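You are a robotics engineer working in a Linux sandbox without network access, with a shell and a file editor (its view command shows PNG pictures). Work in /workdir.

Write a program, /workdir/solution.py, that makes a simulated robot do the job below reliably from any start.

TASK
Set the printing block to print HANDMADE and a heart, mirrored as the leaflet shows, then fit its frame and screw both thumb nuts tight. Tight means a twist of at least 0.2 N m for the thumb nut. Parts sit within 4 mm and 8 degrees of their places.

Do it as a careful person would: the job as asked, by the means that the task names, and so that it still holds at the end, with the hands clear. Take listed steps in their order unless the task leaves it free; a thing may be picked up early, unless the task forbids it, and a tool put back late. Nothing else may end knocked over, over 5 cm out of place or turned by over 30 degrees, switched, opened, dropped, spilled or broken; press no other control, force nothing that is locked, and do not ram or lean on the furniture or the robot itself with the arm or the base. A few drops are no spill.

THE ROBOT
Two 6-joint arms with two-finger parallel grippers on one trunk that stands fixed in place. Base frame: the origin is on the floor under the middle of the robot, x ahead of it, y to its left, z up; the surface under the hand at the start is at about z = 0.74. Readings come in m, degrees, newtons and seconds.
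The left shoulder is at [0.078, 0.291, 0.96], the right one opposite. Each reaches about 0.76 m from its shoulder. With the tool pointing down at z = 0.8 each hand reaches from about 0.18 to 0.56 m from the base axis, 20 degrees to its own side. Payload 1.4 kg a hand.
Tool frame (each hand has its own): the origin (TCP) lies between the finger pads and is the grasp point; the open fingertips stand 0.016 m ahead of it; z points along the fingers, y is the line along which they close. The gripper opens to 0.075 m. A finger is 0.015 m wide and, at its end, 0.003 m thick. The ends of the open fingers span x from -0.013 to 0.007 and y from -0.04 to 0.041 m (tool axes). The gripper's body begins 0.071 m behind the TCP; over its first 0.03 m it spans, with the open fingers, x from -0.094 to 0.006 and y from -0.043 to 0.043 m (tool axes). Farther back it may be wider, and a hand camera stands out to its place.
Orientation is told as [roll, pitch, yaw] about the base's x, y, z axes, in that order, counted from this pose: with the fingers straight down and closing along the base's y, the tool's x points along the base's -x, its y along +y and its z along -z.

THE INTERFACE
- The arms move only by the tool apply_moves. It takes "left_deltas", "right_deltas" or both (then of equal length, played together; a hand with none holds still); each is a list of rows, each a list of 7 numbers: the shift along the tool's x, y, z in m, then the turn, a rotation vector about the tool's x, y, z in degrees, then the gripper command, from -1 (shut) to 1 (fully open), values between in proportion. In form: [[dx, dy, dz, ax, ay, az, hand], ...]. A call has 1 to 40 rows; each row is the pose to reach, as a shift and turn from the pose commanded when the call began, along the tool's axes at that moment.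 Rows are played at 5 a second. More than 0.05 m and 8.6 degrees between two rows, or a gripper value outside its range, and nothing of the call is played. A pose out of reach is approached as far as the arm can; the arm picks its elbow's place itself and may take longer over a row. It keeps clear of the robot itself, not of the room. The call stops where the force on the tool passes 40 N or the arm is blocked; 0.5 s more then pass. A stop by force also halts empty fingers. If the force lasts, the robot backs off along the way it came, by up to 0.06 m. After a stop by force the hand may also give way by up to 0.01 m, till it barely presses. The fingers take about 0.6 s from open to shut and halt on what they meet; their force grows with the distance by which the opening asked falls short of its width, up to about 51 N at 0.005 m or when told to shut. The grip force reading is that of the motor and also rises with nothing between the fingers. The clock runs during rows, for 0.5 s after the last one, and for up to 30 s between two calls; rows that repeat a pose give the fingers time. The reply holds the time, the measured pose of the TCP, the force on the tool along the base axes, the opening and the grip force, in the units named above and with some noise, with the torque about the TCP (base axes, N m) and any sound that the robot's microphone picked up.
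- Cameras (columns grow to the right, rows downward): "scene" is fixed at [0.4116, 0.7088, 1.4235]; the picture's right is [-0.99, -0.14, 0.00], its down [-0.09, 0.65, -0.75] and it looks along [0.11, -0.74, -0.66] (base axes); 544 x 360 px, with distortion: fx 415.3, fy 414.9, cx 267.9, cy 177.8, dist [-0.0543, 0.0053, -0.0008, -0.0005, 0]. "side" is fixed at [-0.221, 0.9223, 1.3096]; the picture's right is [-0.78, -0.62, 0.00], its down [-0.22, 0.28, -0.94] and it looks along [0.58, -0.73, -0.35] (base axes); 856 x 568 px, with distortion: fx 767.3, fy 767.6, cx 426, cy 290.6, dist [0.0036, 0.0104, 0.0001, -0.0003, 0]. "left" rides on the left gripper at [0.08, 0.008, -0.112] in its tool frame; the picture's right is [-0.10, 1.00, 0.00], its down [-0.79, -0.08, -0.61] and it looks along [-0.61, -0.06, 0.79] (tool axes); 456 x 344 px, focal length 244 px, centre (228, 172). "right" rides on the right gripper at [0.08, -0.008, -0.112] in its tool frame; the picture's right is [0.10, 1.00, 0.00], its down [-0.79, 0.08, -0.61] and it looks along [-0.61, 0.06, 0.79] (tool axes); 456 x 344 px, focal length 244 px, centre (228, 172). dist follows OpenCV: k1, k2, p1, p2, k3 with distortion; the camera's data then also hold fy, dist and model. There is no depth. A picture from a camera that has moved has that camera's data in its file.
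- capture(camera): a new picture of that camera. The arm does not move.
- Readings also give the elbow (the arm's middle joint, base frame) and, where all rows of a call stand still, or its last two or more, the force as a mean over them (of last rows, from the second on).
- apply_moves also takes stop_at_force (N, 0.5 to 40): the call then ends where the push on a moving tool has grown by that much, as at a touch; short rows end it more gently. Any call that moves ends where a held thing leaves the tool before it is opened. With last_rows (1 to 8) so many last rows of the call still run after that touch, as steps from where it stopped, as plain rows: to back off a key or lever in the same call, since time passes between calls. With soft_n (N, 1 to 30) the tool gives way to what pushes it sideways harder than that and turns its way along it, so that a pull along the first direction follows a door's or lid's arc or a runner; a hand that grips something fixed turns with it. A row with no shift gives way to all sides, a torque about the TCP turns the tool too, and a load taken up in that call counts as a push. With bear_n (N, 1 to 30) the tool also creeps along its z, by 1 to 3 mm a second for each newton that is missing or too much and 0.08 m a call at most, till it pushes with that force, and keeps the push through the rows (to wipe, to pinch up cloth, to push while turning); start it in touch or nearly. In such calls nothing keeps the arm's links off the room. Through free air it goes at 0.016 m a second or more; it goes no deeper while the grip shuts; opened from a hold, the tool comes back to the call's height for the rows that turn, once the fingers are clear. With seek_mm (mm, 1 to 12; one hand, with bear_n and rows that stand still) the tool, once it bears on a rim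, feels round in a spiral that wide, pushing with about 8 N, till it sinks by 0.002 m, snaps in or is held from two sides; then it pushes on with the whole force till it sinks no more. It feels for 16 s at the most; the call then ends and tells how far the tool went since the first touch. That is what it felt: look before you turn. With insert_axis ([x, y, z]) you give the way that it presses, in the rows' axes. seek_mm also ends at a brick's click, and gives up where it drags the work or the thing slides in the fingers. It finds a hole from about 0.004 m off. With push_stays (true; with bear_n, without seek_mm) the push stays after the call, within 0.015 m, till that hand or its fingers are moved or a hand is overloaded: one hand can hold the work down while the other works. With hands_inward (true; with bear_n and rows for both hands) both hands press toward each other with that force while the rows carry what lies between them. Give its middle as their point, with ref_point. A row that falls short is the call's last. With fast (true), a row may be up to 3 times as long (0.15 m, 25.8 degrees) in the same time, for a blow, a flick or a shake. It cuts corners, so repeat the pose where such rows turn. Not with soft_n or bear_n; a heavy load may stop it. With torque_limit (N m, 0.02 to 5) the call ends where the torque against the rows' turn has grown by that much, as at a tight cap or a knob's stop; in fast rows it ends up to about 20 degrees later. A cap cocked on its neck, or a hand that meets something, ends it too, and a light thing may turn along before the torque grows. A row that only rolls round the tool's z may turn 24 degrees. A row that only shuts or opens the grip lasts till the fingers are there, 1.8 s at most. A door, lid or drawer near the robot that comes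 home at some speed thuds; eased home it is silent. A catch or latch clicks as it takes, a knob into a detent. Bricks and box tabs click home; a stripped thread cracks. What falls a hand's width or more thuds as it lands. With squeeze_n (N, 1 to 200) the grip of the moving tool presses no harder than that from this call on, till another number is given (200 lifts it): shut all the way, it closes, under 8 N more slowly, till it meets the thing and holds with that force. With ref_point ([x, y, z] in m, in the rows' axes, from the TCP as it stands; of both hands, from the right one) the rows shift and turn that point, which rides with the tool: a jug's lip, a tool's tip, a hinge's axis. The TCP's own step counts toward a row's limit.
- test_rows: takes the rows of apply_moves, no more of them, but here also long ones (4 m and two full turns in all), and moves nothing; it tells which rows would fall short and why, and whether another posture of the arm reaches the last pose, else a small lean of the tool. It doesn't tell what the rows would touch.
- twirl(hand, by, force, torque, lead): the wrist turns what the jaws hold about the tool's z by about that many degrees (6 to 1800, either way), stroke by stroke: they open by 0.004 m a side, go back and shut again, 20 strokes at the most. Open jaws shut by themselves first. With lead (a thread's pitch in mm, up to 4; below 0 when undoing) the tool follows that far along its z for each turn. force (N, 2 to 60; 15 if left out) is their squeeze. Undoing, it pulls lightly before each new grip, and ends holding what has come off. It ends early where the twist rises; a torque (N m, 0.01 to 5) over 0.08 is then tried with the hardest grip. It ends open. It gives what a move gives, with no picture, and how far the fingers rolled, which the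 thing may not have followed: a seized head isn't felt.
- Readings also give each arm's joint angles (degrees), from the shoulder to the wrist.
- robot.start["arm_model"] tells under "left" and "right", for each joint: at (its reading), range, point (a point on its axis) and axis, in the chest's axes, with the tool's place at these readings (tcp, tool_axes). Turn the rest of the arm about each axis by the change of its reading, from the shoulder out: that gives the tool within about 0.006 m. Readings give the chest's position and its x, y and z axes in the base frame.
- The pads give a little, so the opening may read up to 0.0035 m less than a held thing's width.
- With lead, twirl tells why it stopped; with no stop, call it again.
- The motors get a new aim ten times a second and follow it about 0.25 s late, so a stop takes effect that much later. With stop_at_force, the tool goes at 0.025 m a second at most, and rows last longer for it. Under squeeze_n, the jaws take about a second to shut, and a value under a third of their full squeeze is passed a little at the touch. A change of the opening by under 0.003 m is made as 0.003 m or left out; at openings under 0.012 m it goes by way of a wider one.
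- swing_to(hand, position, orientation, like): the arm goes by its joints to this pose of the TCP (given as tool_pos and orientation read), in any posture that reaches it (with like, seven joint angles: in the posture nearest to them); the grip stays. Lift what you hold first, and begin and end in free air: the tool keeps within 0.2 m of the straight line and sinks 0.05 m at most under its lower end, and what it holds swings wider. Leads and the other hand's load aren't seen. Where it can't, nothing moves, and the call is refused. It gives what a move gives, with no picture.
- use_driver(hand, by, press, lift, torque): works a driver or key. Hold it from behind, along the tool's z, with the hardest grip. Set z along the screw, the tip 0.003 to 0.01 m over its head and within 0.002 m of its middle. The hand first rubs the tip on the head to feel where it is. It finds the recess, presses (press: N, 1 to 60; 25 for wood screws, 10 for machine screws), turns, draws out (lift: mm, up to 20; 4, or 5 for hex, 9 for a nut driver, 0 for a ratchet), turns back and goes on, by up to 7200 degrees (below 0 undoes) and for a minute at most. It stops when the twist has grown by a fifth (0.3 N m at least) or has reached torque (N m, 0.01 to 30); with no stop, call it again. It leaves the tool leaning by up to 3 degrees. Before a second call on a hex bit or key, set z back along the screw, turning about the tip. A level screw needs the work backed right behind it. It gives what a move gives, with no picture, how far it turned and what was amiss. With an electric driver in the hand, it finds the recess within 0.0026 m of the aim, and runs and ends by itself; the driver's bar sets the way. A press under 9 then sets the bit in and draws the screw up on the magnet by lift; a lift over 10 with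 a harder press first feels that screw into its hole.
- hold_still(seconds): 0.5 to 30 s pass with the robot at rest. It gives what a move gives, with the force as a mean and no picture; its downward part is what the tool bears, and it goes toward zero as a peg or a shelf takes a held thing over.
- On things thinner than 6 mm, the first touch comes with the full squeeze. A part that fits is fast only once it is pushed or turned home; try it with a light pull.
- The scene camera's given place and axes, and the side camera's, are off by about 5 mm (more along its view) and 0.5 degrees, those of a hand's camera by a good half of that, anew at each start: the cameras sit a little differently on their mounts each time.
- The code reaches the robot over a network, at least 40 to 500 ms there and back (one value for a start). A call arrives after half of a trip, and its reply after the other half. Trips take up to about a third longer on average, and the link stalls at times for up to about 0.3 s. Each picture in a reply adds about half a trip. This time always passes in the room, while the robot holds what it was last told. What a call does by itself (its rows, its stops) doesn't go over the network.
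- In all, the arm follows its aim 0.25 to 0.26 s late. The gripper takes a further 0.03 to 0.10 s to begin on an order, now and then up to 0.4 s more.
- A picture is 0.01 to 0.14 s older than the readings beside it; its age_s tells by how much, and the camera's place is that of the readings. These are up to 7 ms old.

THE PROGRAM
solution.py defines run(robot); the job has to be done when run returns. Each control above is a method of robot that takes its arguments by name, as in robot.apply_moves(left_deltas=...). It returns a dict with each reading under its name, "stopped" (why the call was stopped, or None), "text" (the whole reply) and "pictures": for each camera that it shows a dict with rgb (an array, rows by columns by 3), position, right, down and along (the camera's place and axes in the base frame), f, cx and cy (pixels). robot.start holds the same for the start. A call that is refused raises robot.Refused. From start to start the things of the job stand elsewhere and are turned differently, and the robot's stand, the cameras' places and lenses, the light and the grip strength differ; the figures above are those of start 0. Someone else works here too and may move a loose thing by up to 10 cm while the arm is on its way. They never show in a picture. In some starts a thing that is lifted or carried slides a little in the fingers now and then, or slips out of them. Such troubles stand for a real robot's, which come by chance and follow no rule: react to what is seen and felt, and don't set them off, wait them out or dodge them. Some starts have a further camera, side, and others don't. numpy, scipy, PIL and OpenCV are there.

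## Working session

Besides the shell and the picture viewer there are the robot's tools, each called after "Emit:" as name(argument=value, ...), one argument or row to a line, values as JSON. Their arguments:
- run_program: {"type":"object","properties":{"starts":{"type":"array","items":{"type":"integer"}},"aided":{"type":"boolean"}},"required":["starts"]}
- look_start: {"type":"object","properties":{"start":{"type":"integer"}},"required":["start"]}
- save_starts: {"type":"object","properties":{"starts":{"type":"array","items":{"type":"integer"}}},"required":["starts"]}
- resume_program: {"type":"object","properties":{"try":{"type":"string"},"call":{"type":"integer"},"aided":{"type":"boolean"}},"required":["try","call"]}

Start 0 reads:
clock: 0.0
left_tool_pos: [0.2954, 0.1555, 1.0072]
left_orientation: [-0.5, -0.1, -0.5]
left_contact_force: [-1.2, -0.2, -1.2]
left_ft_torque: [-0.07, -0.02, 0.0]
left_opening: 0.0749
left_grip_force: 0.1
left_joint angles: [27.2, 9.3, 0.0, 88.3, 82.1, 89.6, 26.7]
left_elbow: [0.1161, 0.271, 1.221]
right_tool_pos: [0.2841, -0.4206, 1.0041]
right_orientation: [-0.1, 0.7, -0.5]
right_contact_force: [0.9, 0.3, 0.5]
right_ft_torque: [-0.01, 0.0, -0.04]
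right_opening: 0.0749
right_grip_force: 0.1
right_joint angles: [-24.1, 5.5, 0.0, 93.5, 81.6, 90.4, -23.5]
right_elbow: [0.101, -0.3178, 1.223]
chest position: [0.0001, 0.0, 0.96]
chest axes: [[1.0, 0.0, 0.0], [0.0, 1.0, 0.0], [0.0, 0.0, 1.0]]
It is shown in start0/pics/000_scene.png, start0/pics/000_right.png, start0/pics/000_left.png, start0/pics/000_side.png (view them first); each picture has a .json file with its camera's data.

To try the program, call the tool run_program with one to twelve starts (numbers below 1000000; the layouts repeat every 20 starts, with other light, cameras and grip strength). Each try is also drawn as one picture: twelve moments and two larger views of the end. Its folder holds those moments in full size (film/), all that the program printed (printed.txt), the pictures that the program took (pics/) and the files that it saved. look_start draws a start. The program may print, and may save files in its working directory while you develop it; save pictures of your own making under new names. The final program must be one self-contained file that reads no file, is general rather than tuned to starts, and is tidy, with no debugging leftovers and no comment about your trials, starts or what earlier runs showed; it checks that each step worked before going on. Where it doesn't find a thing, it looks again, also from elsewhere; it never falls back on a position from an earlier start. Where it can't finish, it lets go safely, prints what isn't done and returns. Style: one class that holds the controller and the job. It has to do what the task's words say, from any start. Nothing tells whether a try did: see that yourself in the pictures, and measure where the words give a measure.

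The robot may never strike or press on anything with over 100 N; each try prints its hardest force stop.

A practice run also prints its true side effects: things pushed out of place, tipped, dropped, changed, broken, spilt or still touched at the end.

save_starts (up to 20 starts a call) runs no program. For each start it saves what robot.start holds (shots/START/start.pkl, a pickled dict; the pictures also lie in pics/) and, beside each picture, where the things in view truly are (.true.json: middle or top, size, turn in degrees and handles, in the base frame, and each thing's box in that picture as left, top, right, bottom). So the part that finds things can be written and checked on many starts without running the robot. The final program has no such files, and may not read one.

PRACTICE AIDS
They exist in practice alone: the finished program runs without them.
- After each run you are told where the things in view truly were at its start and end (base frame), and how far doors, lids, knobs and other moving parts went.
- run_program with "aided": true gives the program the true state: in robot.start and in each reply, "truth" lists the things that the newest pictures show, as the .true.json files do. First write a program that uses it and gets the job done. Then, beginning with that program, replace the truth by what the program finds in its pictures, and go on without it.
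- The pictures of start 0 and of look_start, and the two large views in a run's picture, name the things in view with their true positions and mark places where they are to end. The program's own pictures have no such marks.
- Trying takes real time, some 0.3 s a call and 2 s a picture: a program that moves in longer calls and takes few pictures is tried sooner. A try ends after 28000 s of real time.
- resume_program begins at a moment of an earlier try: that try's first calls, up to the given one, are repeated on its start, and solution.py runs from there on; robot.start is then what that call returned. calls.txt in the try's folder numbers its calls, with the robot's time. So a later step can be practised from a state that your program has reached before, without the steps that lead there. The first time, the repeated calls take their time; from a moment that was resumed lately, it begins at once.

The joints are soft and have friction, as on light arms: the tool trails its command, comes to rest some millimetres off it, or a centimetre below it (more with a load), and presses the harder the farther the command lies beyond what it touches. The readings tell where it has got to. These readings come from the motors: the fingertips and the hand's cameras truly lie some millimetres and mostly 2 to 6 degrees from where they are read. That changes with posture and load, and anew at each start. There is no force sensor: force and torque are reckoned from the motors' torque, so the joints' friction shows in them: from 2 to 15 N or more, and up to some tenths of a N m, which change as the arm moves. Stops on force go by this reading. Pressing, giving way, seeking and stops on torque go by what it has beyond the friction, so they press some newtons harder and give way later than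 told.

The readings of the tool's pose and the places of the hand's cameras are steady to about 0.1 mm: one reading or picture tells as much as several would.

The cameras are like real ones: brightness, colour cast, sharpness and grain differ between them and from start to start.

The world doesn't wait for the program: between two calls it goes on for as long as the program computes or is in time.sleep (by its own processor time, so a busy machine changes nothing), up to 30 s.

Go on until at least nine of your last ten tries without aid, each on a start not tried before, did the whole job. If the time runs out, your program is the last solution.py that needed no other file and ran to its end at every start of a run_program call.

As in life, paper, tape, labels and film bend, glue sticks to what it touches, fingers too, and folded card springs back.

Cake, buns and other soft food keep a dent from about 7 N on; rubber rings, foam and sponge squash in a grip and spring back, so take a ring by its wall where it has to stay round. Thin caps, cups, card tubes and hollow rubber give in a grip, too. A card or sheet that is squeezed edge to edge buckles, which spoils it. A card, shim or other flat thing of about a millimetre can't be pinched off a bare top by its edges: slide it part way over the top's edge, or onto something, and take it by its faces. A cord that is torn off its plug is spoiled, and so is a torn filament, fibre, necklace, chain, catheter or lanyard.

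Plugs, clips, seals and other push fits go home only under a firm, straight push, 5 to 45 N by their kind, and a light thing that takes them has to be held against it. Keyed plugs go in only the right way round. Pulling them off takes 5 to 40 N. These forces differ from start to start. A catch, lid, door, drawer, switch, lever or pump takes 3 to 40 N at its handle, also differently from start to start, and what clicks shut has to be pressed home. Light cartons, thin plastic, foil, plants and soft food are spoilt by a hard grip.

```bash
cd /workdir; ls -laR . | head -50; nproc; free -g; python3 -c "import numpy, scipy, cv2, PIL; print(numpy.__version__, scipy.__version__, cv2.__version__, PIL.__version__)"; cat start0/pics/*.json
```

```text
.:
total 16
drwxr-xr-x  4 agent agent 4096 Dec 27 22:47 .
drwxr-xr-x 22 root  root  4096 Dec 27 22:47 ..
drwxr-xr-x  2 agent agent 4096 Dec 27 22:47 pics
drwxr-xr-x  3 agent agent 4096 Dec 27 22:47 start0

./pics:
total 8
drwxr-xr-x 2 agent agent 4096 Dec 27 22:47 .
drwxr-xr-x 4 agent agent 4096 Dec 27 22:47 ..

./start0:
total 12
drwxr-xr-x 3 agent agent 4096 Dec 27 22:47 .
drwxr-xr-x 4 agent agent 4096 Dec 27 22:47 ..
drwxr-xr-x 2 agent agent 4096 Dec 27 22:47 pics

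./start0/pics:
total 1352
drwxr-xr-x 2 agent agent   4096 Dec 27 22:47 .
drwxr-xr-x 3 agent agent   4096 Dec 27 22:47 ..
-rw-r--r-- 1 agent agent    200 Jan  1  1970 000_left.json
-rw-r--r-- 1 agent agent 249097 Jan  1  1970 000_left.png
-rw-r--r-- 1 agent agent    200 Jan  1  1970 000_right.json
-rw-r--r-- 1 agent agent 179377 Jan  1  1970 000_right.png
-rw-r--r-- 1 agent agent    277 Jan  1  1970 000_scene.json
-rw-r--r-- 1 agent agent 309770 Jan  1  1970 000_scene.png
-rw-r--r-- 1 agent agent    276 Jan  1  1970 000_side.json
-rw-r--r-- 1 agent agent 615883 Jan  1  1970 000_side.png
2
               total        used        free      shared  buff/cache   available
Mem:               3           0           3           0           0           3
Swap:              0           0           0
2.3.5 1.16.1 4.12.0 12.3.0
{"position": [0.2144, 0.1645, 1.1178], "right": [0.1068, 0.9943, -0.0092], "down": [0.7849, -0.0786, 0.6147], "along": [0.6104, -0.0729, -0.7888], "f": 243.9, "cx": 228.0, "cy": 172.0, "age_s": 0.104}{"position": [0.2048, -0.4276, 1.1167], "right": [-0.0872, 0.9962, -0.0013], "down": [0.7951, 0.0704, 0.6024], "along": [0.6002, 0.0516, -0.7982], "f": 243.9, "cx": 228.0, "cy": 172.0, "age_s": 0.081}{"position": [0.4116, 0.7088, 1.4235], "right": [-0.99, -0.1414, 0.0], "down": [-0.0934, 0.6537, -0.7509], "along": [0.1062, -0.7434, -0.6604], "f": 415.3, "cx": 267.9, "cy": 177.8, "fy": 414.9, "dist": [-0.0543, 0.0053, -0.0008, -0.0005, 0], "model": "radial", "age_s": 0.105}{"position": [-0.221, 0.9223, 1.3096], "right": [-0.7825, -0.6226, 0.0], "down": [-0.2208, 0.2775, -0.935], "along": [0.5822, -0.7316, -0.3546], "f": 767.3, "cx": 426.0, "cy": 290.6, "fy": 767.6, "dist": [0.0036, 0.0104, 0.0001, -0.0003, 0], "model": "radial", "age_s": 0.089}
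```

View /workdir/start0/pics/000_scene.png

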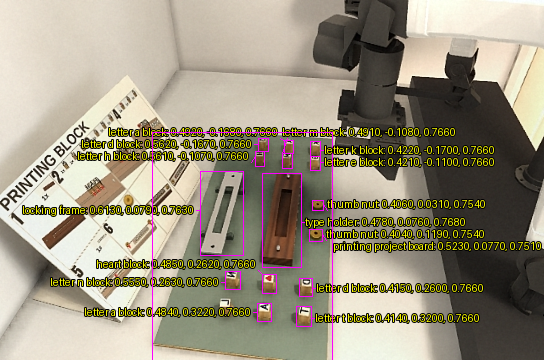

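View /workdir/start0/pics/000_right.png

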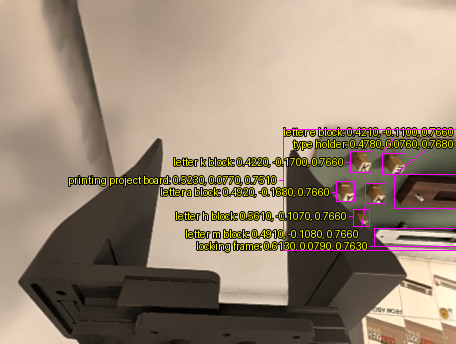

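View /workdir/start0/pics/000_left.png

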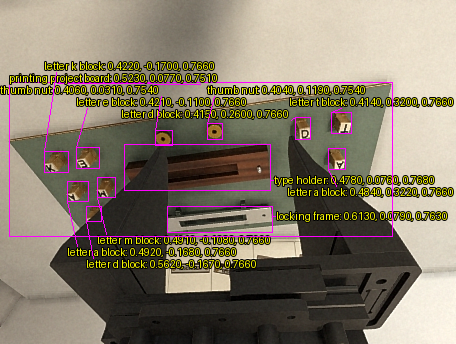

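View /workdir/start0/pics/000_side.png

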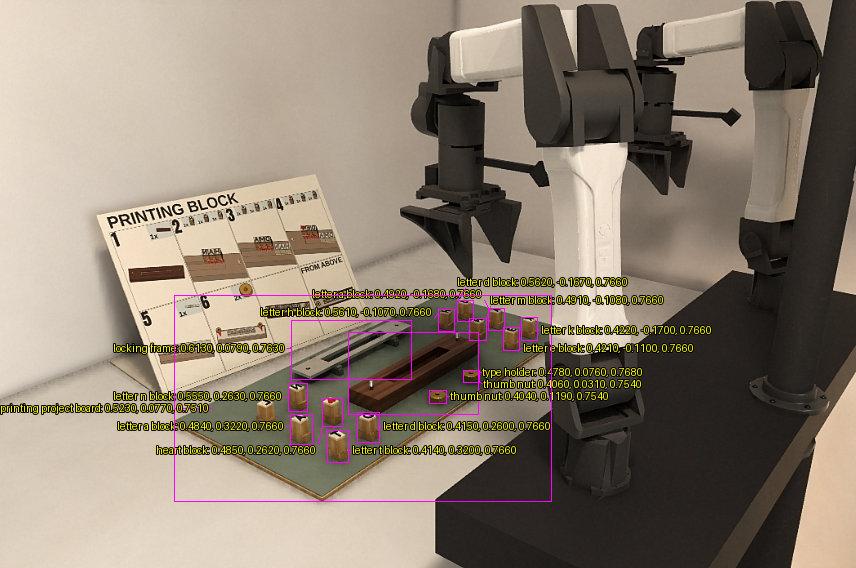

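Emit:
save_starts(
  starts=[0,1,2,3,4,5,6,7,8,9,10,11,12,13,14,15,16,17,18,19],
)

```text
shots/0: start.pkl, pics/000_scene.true.json, pics/000_right.true.json, pics/000_left.true.json, pics/000_side.true.json
shots/1: start.pkl, pics/000_scene.true.json, pics/000_right.true.json, pics/000_left.true.json, pics/000_side.true.json
shots/2: start.pkl, pics/000_scene.true.json, pics/000_right.true.json, pics/000_left.true.json, pics/000_side.true.json
shots/3: start.pkl, pics/000_scene.true.json, pics/000_right.true.json, pics/000_left.true.json, pics/000_side.true.json
shots/4: start.pkl, pics/000_scene.true.json, pics/000_right.true.json, pics/000_left.true.json, pics/000_side.true.json
shots/5: start.pkl, pics/000_scene.true.json, pics/000_right.true.json, pics/000_left.true.json, pics/000_side.true.json
shots/6: start.pkl, pics/000_scene.true.json, pics/000_right.true.json, pics/000_left.true.json, pics/000_side.true.json
shots/7: start.pkl, pics/000_scene.true.json, pics/000_right.true.json, pics/000_left.true.json, pics/000_side.true.json
shots/8: start.pkl, pics/000_scene.true.json, pics/000_right.true.json, pics/000_left.true.json, pics/000_side.true.json
shots/9: start.pkl, pics/000_scene.true.json, pics/000_right.true.json, pics/000_left.true.json, pics/000_side.true.json
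shots/10: start.pkl, pics/000_scene.true.json, pics/000_right.true.json, pics/000_left.true.json, pics/000_side.true.json
shots/11: start.pkl, pics/000_scene.true.json, pics/000_right.true.json, pics/000_left.true.json, pics/000_side.true.json
shots/12: start.pkl, pics/000_scene.true.json, pics/000_right.true.json, pics/000_left.true.json, pics/000_side.true.json
shots/13: start.pkl, pics/000_scene.true.json, pics/000_right.true.json, pics/000_left.true.json, pics/000_side.true.json
shots/14: start.pkl, pics/000_scene.true.json, pics/000_right.true.json, pics/000_left.true.json, pics/000_side.true.json
shots/15: start.pkl, pics/000_scene.true.json, pics/000_right.true.json, pics/000_left.true.json, pics/000_side.true.json
shots/16: start.pkl, pics/000_scene.true.json, pics/000_right.true.json, pics/000_left.true.json, pics/000_side.true.json
shots/17: start.pkl, pics/000_scene.true.json, pics/000_right.true.json, pics/000_left.true.json, pics/000_side.true.json
shots/18: start.pkl, pics/000_scene.true.json, pics/000_right.true.json, pics/000_left.true.json, pics/000_side.true.json
shots/19: start.pkl, pics/000_scene.true.json, pics/000_right.true.json, pics/000_left.true.json, pics/000_side.true.json
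```

```bash
cd /workdir; ls shots/0 shots/0/pics shots/1/pics; cat shots/0/pics/000_side.true.json; echo; python3 -c "
import pickle
d=pickle.load(open('shots/0/start.pkl','rb'))
for k,v in d.items():
    if k=='pictures':
        for c,p in v.items(): print(c,{a:(b if a!='rgb' else b.shape) for a,b in p.items()})
    else: print(k,':',v)
"
```

```text
shots/0:
pics
start.pkl

shots/0/pics:
000_left.json
000_left.png
000_left.true.json
000_right.json
000_right.png
000_right.true.json
000_scene.json
000_scene.png
000_scene.true.json
000_side.json
000_side.png
000_side.true.json

shots/1/pics:
000_left.json
000_left.png
000_left.true.json
000_right.json
000_right.png
000_right.true.json
000_scene.json
000_scene.png
000_scene.true.json
000_side.json
000_side.png
000_side.true.json
{"time_s": 0.0, "things": [{"name": "type holder", "centre": [0.478, 0.076, 0.768], "size": [0.256, 0.06, 0.039], "yaw": -89.0, "tilt": 0, "foot_top_z": [0.748, 0.787], "box": [348, 332, 478, 414]}, {"name": "letter h block", "centre": [0.561, -0.107, 0.766], "size": [0.016, 0.024, 0.036], "yaw": -83.0, "tilt": 0, "foot_top_z": [0.748, 0.784], "box": [438, 309, 454, 331]}, {"name": "letter a block", "centre": [0.484, 0.322, 0.766], "size": [0.016, 0.024, 0.036], "yaw": -87.0, "tilt": 0, "foot_top_z": [0.748, 0.784], "box": [290, 414, 312, 444]}, {"name": "letter n block", "centre": [0.555, 0.263, 0.766], "size": [0.016, 0.024, 0.036], "yaw": -92.0, "tilt": 0, "foot_top_z": [0.748, 0.784], "box": [288, 383, 307, 411]}, {"name": "letter d block", "centre": [0.415, 0.26, 0.766], "size": [0.016, 0.024, 0.036], "yaw": -85.0, "tilt": 0, "foot_top_z": [0.748, 0.784], "box": [357, 412, 379, 442]}, {"name": "letter m block", "centre": [0.491, -0.108, 0.766], "size": [0.016, 0.024, 0.036], "yaw": -93.0, "tilt":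 0, "foot_top_z": [0.748, 0.784], "box": [469, 318, 486, 340]}, {"name": "letter a block", "centre": [0.492, -0.168, 0.766], "size": [0.016, 0.024, 0.036], "yaw": -86.0, "tilt": 0, "foot_top_z": [0.748, 0.784], "box": [488, 308, 504, 330]}, {"name": "letter d block", "centre": [0.562, -0.167, 0.766], "size": [0.016, 0.024, 0.036], "yaw": 88.0, "tilt": 0, "foot_top_z": [0.748, 0.784], "box": [457, 300, 473, 321]}, {"name": "letter e block", "centre": [0.421, -0.11, 0.766], "size": [0.016, 0.024, 0.036], "yaw": 94.0, "tilt": 0, "foot_top_z": [0.748, 0.784], "box": [503, 327, 519, 350]}, {"name": "heart block", "centre": [0.485, 0.262, 0.766], "size": [0.016, 0.024, 0.036], "yaw": 91.0, "tilt": 0, "foot_top_z": [0.748, 0.784], "box": [322, 398, 342, 426]}, {"name": "locking frame", "centre": [0.613, 0.079, 0.763], "size": [0.252, 0.044, 0.006], "yaw": -89.0, "tilt": 0, "foot_top_z": [0.76, 0.766], "box": [291, 320, 411, 379]}, {"name": "thumb nut", "centre": [0.404, 0.119, 0.754], "size": [0.025, 0.025, 0.012], "yaw": -89.0, "tilt": 0, "foot_top_z": [0.748, 0.76], "box": [429, 390, 446, 403]}, {"name": "thumb nut", "centre": [0.406, 0.031, 0.754], "size": [0.025, 0.025, 0.012], "yaw": -89.0, "tilt": 0, "foot_top_z": [0.748, 0.76], "box": [463, 370, 479, 382]}, {"name": "letter t block", "centre": [0.414, 0.32, 0.766], "size": [0.016, 0.024, 0.036], "yaw": -95.0, "tilt": 0, "foot_top_z": [0.748, 0.784], "box": [327, 430, 348, 462]}, {"name": "printing project board", "centre": [0.523, 0.077, 0.751], "size": [0.64, 0.3, 0.023], "yaw": -89.0, "tilt": 0, "foot_top_z": [0.74, 0.763], "box": [174, 295, 551, 501]}, {"name": "letter k block", "centre": [0.422, -0.17, 0.766], "size": [0.016, 0.024, 0.036], "yaw": -89.0, "tilt": 0, "foot_top_z": [0.748, 0.784], "box": [521, 317, 537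, 340]}]}
stopped : None
text : clock: 0.0
left_tool_pos: [0.2954, 0.1555, 1.0072]
left_orientation: [-0.5, -0.1, -0.5]
left_contact_force: [-1.2, -0.2, -1.2]
left_ft_torque: [-0.07, -0.02, 0.0]
left_opening: 0.0749
left_grip_force: 0.1
left_joint angles: [27.2, 9.3, 0.0, 88.3, 82.1, 89.6, 26.7]
left_elbow: [0.1161, 0.271, 1.221]
right_tool_pos: [0.2841, -0.4206, 1.0041]
right_orientation: [-0.1, 0.7, -0.5]
right_contact_force: [0.9, 0.3, 0.5]
right_ft_torque: [-0.01, 0.0, -0.04]
right_opening: 0.0749
right_grip_force: 0.1
right_joint angles: [-24.1, 5.5, 0.0, 93.5, 81.6, 90.4, -23.5]
right_elbow: [0.101, -0.3178, 1.223]
chest position: [0.0001, 0.0, 0.96]
chest axes: [[1.0, 0.0, 0.0], [0.0, 1.0, 0.0], [0.0, 0.0, 1.0]]
clock : 0.0
left_tool_pos : [0.2954, 0.1555, 1.0072]
left_orientation : [-0.5, -0.1, -0.5]
left_contact_force : [-1.2, -0.2, -1.2]
left_ft_torque : [-0.07, -0.02, 0.0]
left_opening : 0.0749
left_grip_force : 0.1
left_joint angles : [27.2, 9.3, 0.0, 88.3, 82.1, 89.6, 26.7]
left_elbow : [0.1161, 0.271, 1.221]
right_tool_pos : [0.2841, -0.4206, 1.0041]
right_orientation : [-0.1, 0.7, -0.5]
right_contact_force : [0.9, 0.3, 0.5]
right_ft_torque : [-0.01, 0.0, -0.04]
right_opening : 0.0749
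right_grip_force : 0.1
right_joint angles : [-24.1, 5.5, 0.0, 93.5, 81.6, 90.4, -23.5]
right_elbow : [0.101, -0.3178, 1.223]
chest position : [0.0001, 0.0, 0.96]
chest axes : [[1.0, 0.0, 0.0], [0.0, 1.0, 0.0], [0.0, 0.0, 1.0]]
scene {'position': array([0.4116, 0.7088, 1.4235]), 'right': array([-0.99  , -0.1414,  0.    ]), 'down': array([-0.0934,  0.6537, -0.7509]), 'along': array([ 0.1062, -0.7434, -0.6604]), 'f': 415.3, 'cx': 267.9, 'cy': 177.8, 'fy': 414.9, 'dist': array([-0.0543,  0.0053, -0.0008, -0.0005,  0.    ]), 'model': 'radial', 'age_s': 0.105, 'rgb': (360, 544, 3)}
right {'position': array([ 0.2048, -0.4276,  1.1167]), 'right': array([-0.0872,  0.9962, -0.0013]), 'down': array([0.7951, 0.0704, 0.6024]), 'along': array([ 0.6002,  0.0516, -0.7982]), 'f': 243.9, 'cx': 228.0, 'cy': 172.0, 'age_s': 0.081, 'rgb': (344, 456, 3)}
left {'position': array([0.2144, 0.1645, 1.1178]), 'right': array([ 0.1068,  0.9943, -0.0092]), 'down': array([ 0.7849, -0.0786,  0.6147]), 'along': array([ 0.6104, -0.0729, -0.7888]), 'f': 243.9, 'cx': 228.0, 'cy': 172.0, 'age_s': 0.104, 'rgb': (344, 456, 3)}
side {'position': array([-0.221 ,  0.9223,  1.3096]), 'right': array([-0.7825, -0.6226,  0.    ]), 'down': array([-0.2208,  0.2775, -0.935 ]), 'along': array([ 0.5822, -0.7316, -0.3546]), 'f': 767.3, 'cx': 426.0, 'cy': 290.6, 'fy': 767.6, 'dist': array([ 0.0036,  0.0104,  0.0001, -0.0003,  0.    ]), 'model': 'radial', 'age_s': 0.089, 'rgb': (568, 856, 3)}
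arm_model : {'left': {'at': [27.19, 9.25, 0.0, 88.34, 82.06, 89.58, 26.73], 'range': [[-148.0, 173.0], [-88.0, 118.0], [0.0, 0.0], [2.0, 175.0], [-88.0, 88.0], [2.0, 178.0], [-118.0, 118.0]], 'point': [[0.06, 0.3, -0.0409], [0.0778, 0.2908, 0.0], [0.0778, 0.2908, 0.0], [0.1155, 0.2714, 0.2606], [0.3386, 0.1568, 0.2877], [0.3741, 0.1386, 0.2139], [0.3391, 0.1563, 0.1784]], 'axis': [[0.0, 0.0, -1.0], [0.457, 0.8895, 0.0], [0.0, 0.0, 0.0], [0.457, 0.8895, 0.0], [0.457, 0.8895, 0.0], [0.8895, -0.457, 0.006], [-0.0019, 0.0093, 1.0]], 'slides': [False, False, False, False, False, False, False], 'tcp': [0.2953, 0.1555, 0.0473], 'tool_axes': [[-1.0, 0.0082, -0.002], [0.0082, 0.9999, -0.0093], [0.0019, -0.0093, -1.0]]}, 'right': {'at': [-24.07, 5.48, 0.0, 93.5, 81.62, 90.38, -23.55], 'range': [[-148.0, 173.0], [-88.0, 118.0], [0.0, 0.0], [2.0, 175.0], [-88.0, 88.0], [2.0, 178.0], [-118.0, 118.0]], 'point': [[0.06, -0.3, -0.0409], [0.0783, -0.3081, 0.0], [0.0783, -0.3081, 0.0], [0.1013, -0.3184, 0.2628], [0.3308, -0.421, 0.2838], [0.3661, -0.4368, 0.2094], [0.3296, -0.4207, 0.1745]], 'axis': [[0.0, 0.0, 1.0], [0.4079, 0.913, 0.0], [0.0, 0.0, 0.0], [0.4079, 0.913, 0.0], [0.4079, 0.913, 0.0], [-0.913, 0.4079, 0.0105], [-0.0123, -0.0018, -0.9999]], 'slides': [False, False, False, False, False, False, False], 'tcp': [0.284, -0.4206, 0.0441], 'tool_axes': [[-0.9999, 0.0092, 0.0123], [0.0091, 1.0, -0.0019], [-0.0123, -0.0018, -0.9999]]}}
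```

```bash
cd /workdir; mkdir -p tmp; python3 -c "
from PIL import Image
im=Image.open('shots/0/pics/000_side.png')
im.crop((80,160,400,400)).resize((1600,1200),Image.LANCZOS).save('tmp/a.png')
im.crop((240,280,560,480)).resize((1600,1000),Image.LANCZOS).save('tmp/b.png')
im=Image.open('shots/0/pics/000_scene.png')
im.crop((0,60,400,360)).resize((1600,1200),Image.LANCZOS).save('tmp/c.png')
"
python3 - <<'E'
import json,glob
for s in range(20):
    T={}
    for c in ['scene','side','left','right']:
        try: d=json.load(open(f'/workdir/shots/{s}/pics/000_{c}.true.json'))
        except: continue
        for t in d['things']: T[(t['name'],tuple(t['centre']))]=t
    print('start',s)
    for k,t in sorted(T.items(),key=lambda a:(a[0][0])): print('   ',t['name'],t['centre'],t['size'],t['yaw'],t['foot_top_z'])
    if s>3: break
E
```

```text
start 0
    heart block [0.485, 0.262, 0.766] [0.016, 0.024, 0.036] 91.0 [0.748, 0.784]
    letter a block [0.484, 0.322, 0.766] [0.016, 0.024, 0.036] -87.0 [0.748, 0.784]
    letter a block [0.492, -0.168, 0.766] [0.016, 0.024, 0.036] -86.0 [0.748, 0.784]
    letter d block [0.415, 0.26, 0.766] [0.016, 0.024, 0.036] -85.0 [0.748, 0.784]
    letter d block [0.562, -0.167, 0.766] [0.016, 0.024, 0.036] 88.0 [0.748, 0.784]
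    letter e block [0.421, -0.11, 0.766] [0.016, 0.024, 0.036] 94.0 [0.748, 0.784]
    letter h block [0.561, -0.107, 0.766] [0.016, 0.024, 0.036] -83.0 [0.748, 0.784]
    letter k block [0.422, -0.17, 0.766] [0.016, 0.024, 0.036] -89.0 [0.748, 0.784]
    letter m block [0.491, -0.108, 0.766] [0.016, 0.024, 0.036] -93.0 [0.748, 0.784]
    letter n block [0.555, 0.263, 0.766] [0.016, 0.024, 0.036] -92.0 [0.748, 0.784]
    letter t block [0.414, 0.32, 0.766] [0.016, 0.024, 0.036] -95.0 [0.748, 0.784]
    locking frame [0.613, 0.079, 0.763] [0.252, 0.044, 0.006] -89.0 [0.76, 0.766]
    printing project board [0.523, 0.077, 0.751] [0.64, 0.3, 0.023] -89.0 [0.74, 0.763]
    thumb nut [0.404, 0.119, 0.754] [0.025, 0.025, 0.012] -89.0 [0.748, 0.76]
    thumb nut [0.406, 0.031, 0.754] [0.025, 0.025, 0.012] -89.0 [0.748, 0.76]
    type holder [0.478, 0.076, 0.768] [0.256, 0.06, 0.039] -89.0 [0.748, 0.787]
start 1
    heart block [0.501, 0.208, 0.766] [0.016, 0.024, 0.036] 90.0 [0.748, 0.784]
    letter a block [0.501, 0.268, 0.766] [0.016, 0.024, 0.036] -88.0 [0.748, 0.784]
    letter a block [0.502, -0.222, 0.766] [0.016, 0.024, 0.036] -87.0 [0.748, 0.784]
    letter d block [0.431, 0.208, 0.766] [0.016, 0.024, 0.036] -86.0 [0.748, 0.784]
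    letter d block [0.572, -0.221, 0.766] [0.016, 0.024, 0.036] 87.0 [0.748, 0.784]
    letter e block [0.432, -0.162, 0.766] [0.016, 0.024, 0.036] 93.0 [0.748, 0.784]
    letter h block [0.572, -0.161, 0.766] [0.016, 0.024, 0.036] -84.0 [0.748, 0.784]
    letter k block [0.432, -0.222, 0.766] [0.016, 0.024, 0.036] -90.0 [0.748, 0.784]
    letter l block [0.571, 0.269, 0.766] [0.016, 0.024, 0.036] -85.0 [0.748, 0.784]
    letter m block [0.502, -0.162, 0.766] [0.016, 0.024, 0.036] -94.0 [0.748, 0.784]
    letter n block [0.571, 0.209, 0.766] [0.016, 0.024, 0.036] -93.0 [0.748, 0.784]
    letter t block [0.431, 0.268, 0.766] [0.016, 0.024, 0.036] -96.0 [0.748, 0.784]
    locking frame [0.627, 0.024, 0.763] [0.252, 0.044, 0.006] -90.0 [0.76, 0.766]
    thumb nut [0.418, 0.067, 0.754] [0.025, 0.025, 0.012] -90.0 [0.748, 0.76]
    thumb nut [0.419, -0.021, 0.754] [0.025, 0.025, 0.012] -90.0 [0.748, 0.76]
    type holder [0.492, 0.023, 0.768] [0.256, 0.06, 0.039] -90.0 [0.748, 0.787]
start 2
    heart block [0.492, 0.266, 0.766] [0.016, 0.024, 0.036] 89.0 [0.748, 0.784]
    letter a block [0.493, 0.326, 0.766] [0.016, 0.024, 0.036] -89.0 [0.748, 0.784]
    letter a block [0.485, -0.164, 0.766] [0.016, 0.024, 0.036] -88.0 [0.748, 0.784]
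    letter d block [0.422, 0.268, 0.766] [0.016, 0.024, 0.036] -87.0 [0.748, 0.784]
    letter d block [0.555, -0.165, 0.766] [0.016, 0.024, 0.036] 86.0 [0.748, 0.784]
    letter e block [0.416, -0.102, 0.766] [0.016, 0.024, 0.036] 92.0 [0.748, 0.784]
    letter h block [0.556, -0.105, 0.766] [0.016, 0.024, 0.036] -85.0 [0.748, 0.784]
    letter k block [0.415, -0.162, 0.766] [0.016, 0.024, 0.036] -91.0 [0.748, 0.784]
    letter m block [0.486, -0.104, 0.766] [0.016, 0.024, 0.036] -95.0 [0.748, 0.784]
    letter n block [0.562, 0.265, 0.766] [0.016, 0.024, 0.036] -94.0 [0.748, 0.784]
    letter t block [0.423, 0.328, 0.766] [0.016, 0.024, 0.036] -97.0 [0.748, 0.784]
    locking frame [0.614, 0.079, 0.763] [0.252, 0.044, 0.006] -91.0 [0.76, 0.766]
    printing project board [0.524, 0.081, 0.751] [0.64, 0.3, 0.023] -91.0 [0.74, 0.763]
    thumb nut [0.407, 0.127, 0.754] [0.025, 0.025, 0.012] -91.0 [0.748, 0.76]
    thumb nut [0.406, 0.039, 0.754] [0.025, 0.025, 0.012] -91.0 [0.748, 0.76]
    type holder [0.479, 0.082, 0.768] [0.256, 0.06, 0.039] -91.0 [0.748, 0.787]
start 3
    heart block [0.478, 0.192, 0.766] [0.016, 0.024, 0.036] 92.0 [0.748, 0.784]
    letter a block [0.476, 0.252, 0.766] [0.016, 0.024, 0.036] -86.0 [0.748, 0.784]
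    letter a block [0.491, -0.238, 0.766] [0.016, 0.024, 0.036] -85.0 [0.748, 0.784]
    letter d block [0.408, 0.19, 0.766] [0.016, 0.024, 0.036] -84.0 [0.748, 0.784]
    letter d block [0.561, -0.236, 0.766] [0.016, 0.024, 0.036] 89.0 [0.748, 0.784]
    letter e block [0.419, -0.18, 0.766] [0.016, 0.024, 0.036] 95.0 [0.748, 0.784]
    letter h block [0.559, -0.176, 0.766] [0.016, 0.024, 0.036] -82.0 [0.748, 0.784]
    letter k block [0.421, -0.24, 0.766] [0.016, 0.024, 0.036] -88.0 [0.748, 0.784]
    letter l block [0.546, 0.254, 0.766] [0.016, 0.024, 0.036] -83.0 [0.748, 0.784]
    letter m block [0.489, -0.178, 0.766] [0.016, 0.024, 0.036] -92.0 [0.748, 0.784]
    letter n block [0.548, 0.194, 0.766] [0.016, 0.024, 0.036] -91.0 [0.748, 0.784]
    letter t block [0.407, 0.25, 0.766] [0.016, 0.024, 0.036] -94.0 [0.748, 0.784]
    locking frame [0.608, 0.01, 0.763] [0.252, 0.044, 0.006] -88.0 [0.76, 0.766]
    thumb nut [0.399, 0.048, 0.754] [0.025, 0.025, 0.012] -88.0 [0.748, 0.76]
    thumb nut [0.402, -0.04, 0.754] [0.025, 0.025, 0.012] -88.0 [0.748, 0.76]
    type holder [0.474, 0.006, 0.768] [0.256, 0.06, 0.039] -88.0 [0.748, 0.787]
start 4
    heart block [0.487, 0.232, 0.766] [0.016, 0.024, 0.036] 90.0 [0.748, 0.784]
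    letter a block [0.487, 0.292, 0.766] [0.016, 0.024, 0.036] -88.0 [0.748, 0.784]
    letter a block [0.49, -0.198, 0.766] [0.016, 0.024, 0.036] -87.0 [0.748, 0.784]
    letter d block [0.417, 0.231, 0.766] [0.016, 0.024, 0.036] -86.0 [0.748, 0.784]
    letter d block [0.56, -0.198, 0.766] [0.016, 0.024, 0.036] 87.0 [0.748, 0.784]
    letter e block [0.42, -0.139, 0.766] [0.016, 0.024, 0.036] 93.0 [0.748, 0.784]
    letter h block [0.56, -0.138, 0.766] [0.016, 0.024, 0.036] -84.0 [0.748, 0.784]
    letter k block [0.42, -0.199, 0.766] [0.016, 0.024, 0.036] -90.0 [0.748, 0.784]
    letter l block [0.557, 0.292, 0.766] [0.016, 0.024, 0.036] -85.0 [0.748, 0.784]
    letter m block [0.49, -0.138, 0.766] [0.016, 0.024, 0.036] -94.0 [0.748, 0.784]
    letter n block [0.557, 0.232, 0.766] [0.016, 0.024, 0.036] -93.0 [0.748, 0.784]
    letter t block [0.417, 0.291, 0.766] [0.016, 0.024, 0.036] -96.0 [0.748, 0.784]
    locking frame [0.613, 0.048, 0.763] [0.252, 0.044, 0.006] -90.0 [0.76, 0.766]
    thumb nut [0.405, 0.09, 0.754] [0.025, 0.025, 0.012] -90.0 [0.748, 0.76]
    thumb nut [0.406, 0.002, 0.754] [0.025, 0.025, 0.012] -90.0 [0.748, 0.76]
    type holder [0.478, 0.047, 0.768] [0.256, 0.06, 0.039] -90.0 [0.748, 0.787]
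```

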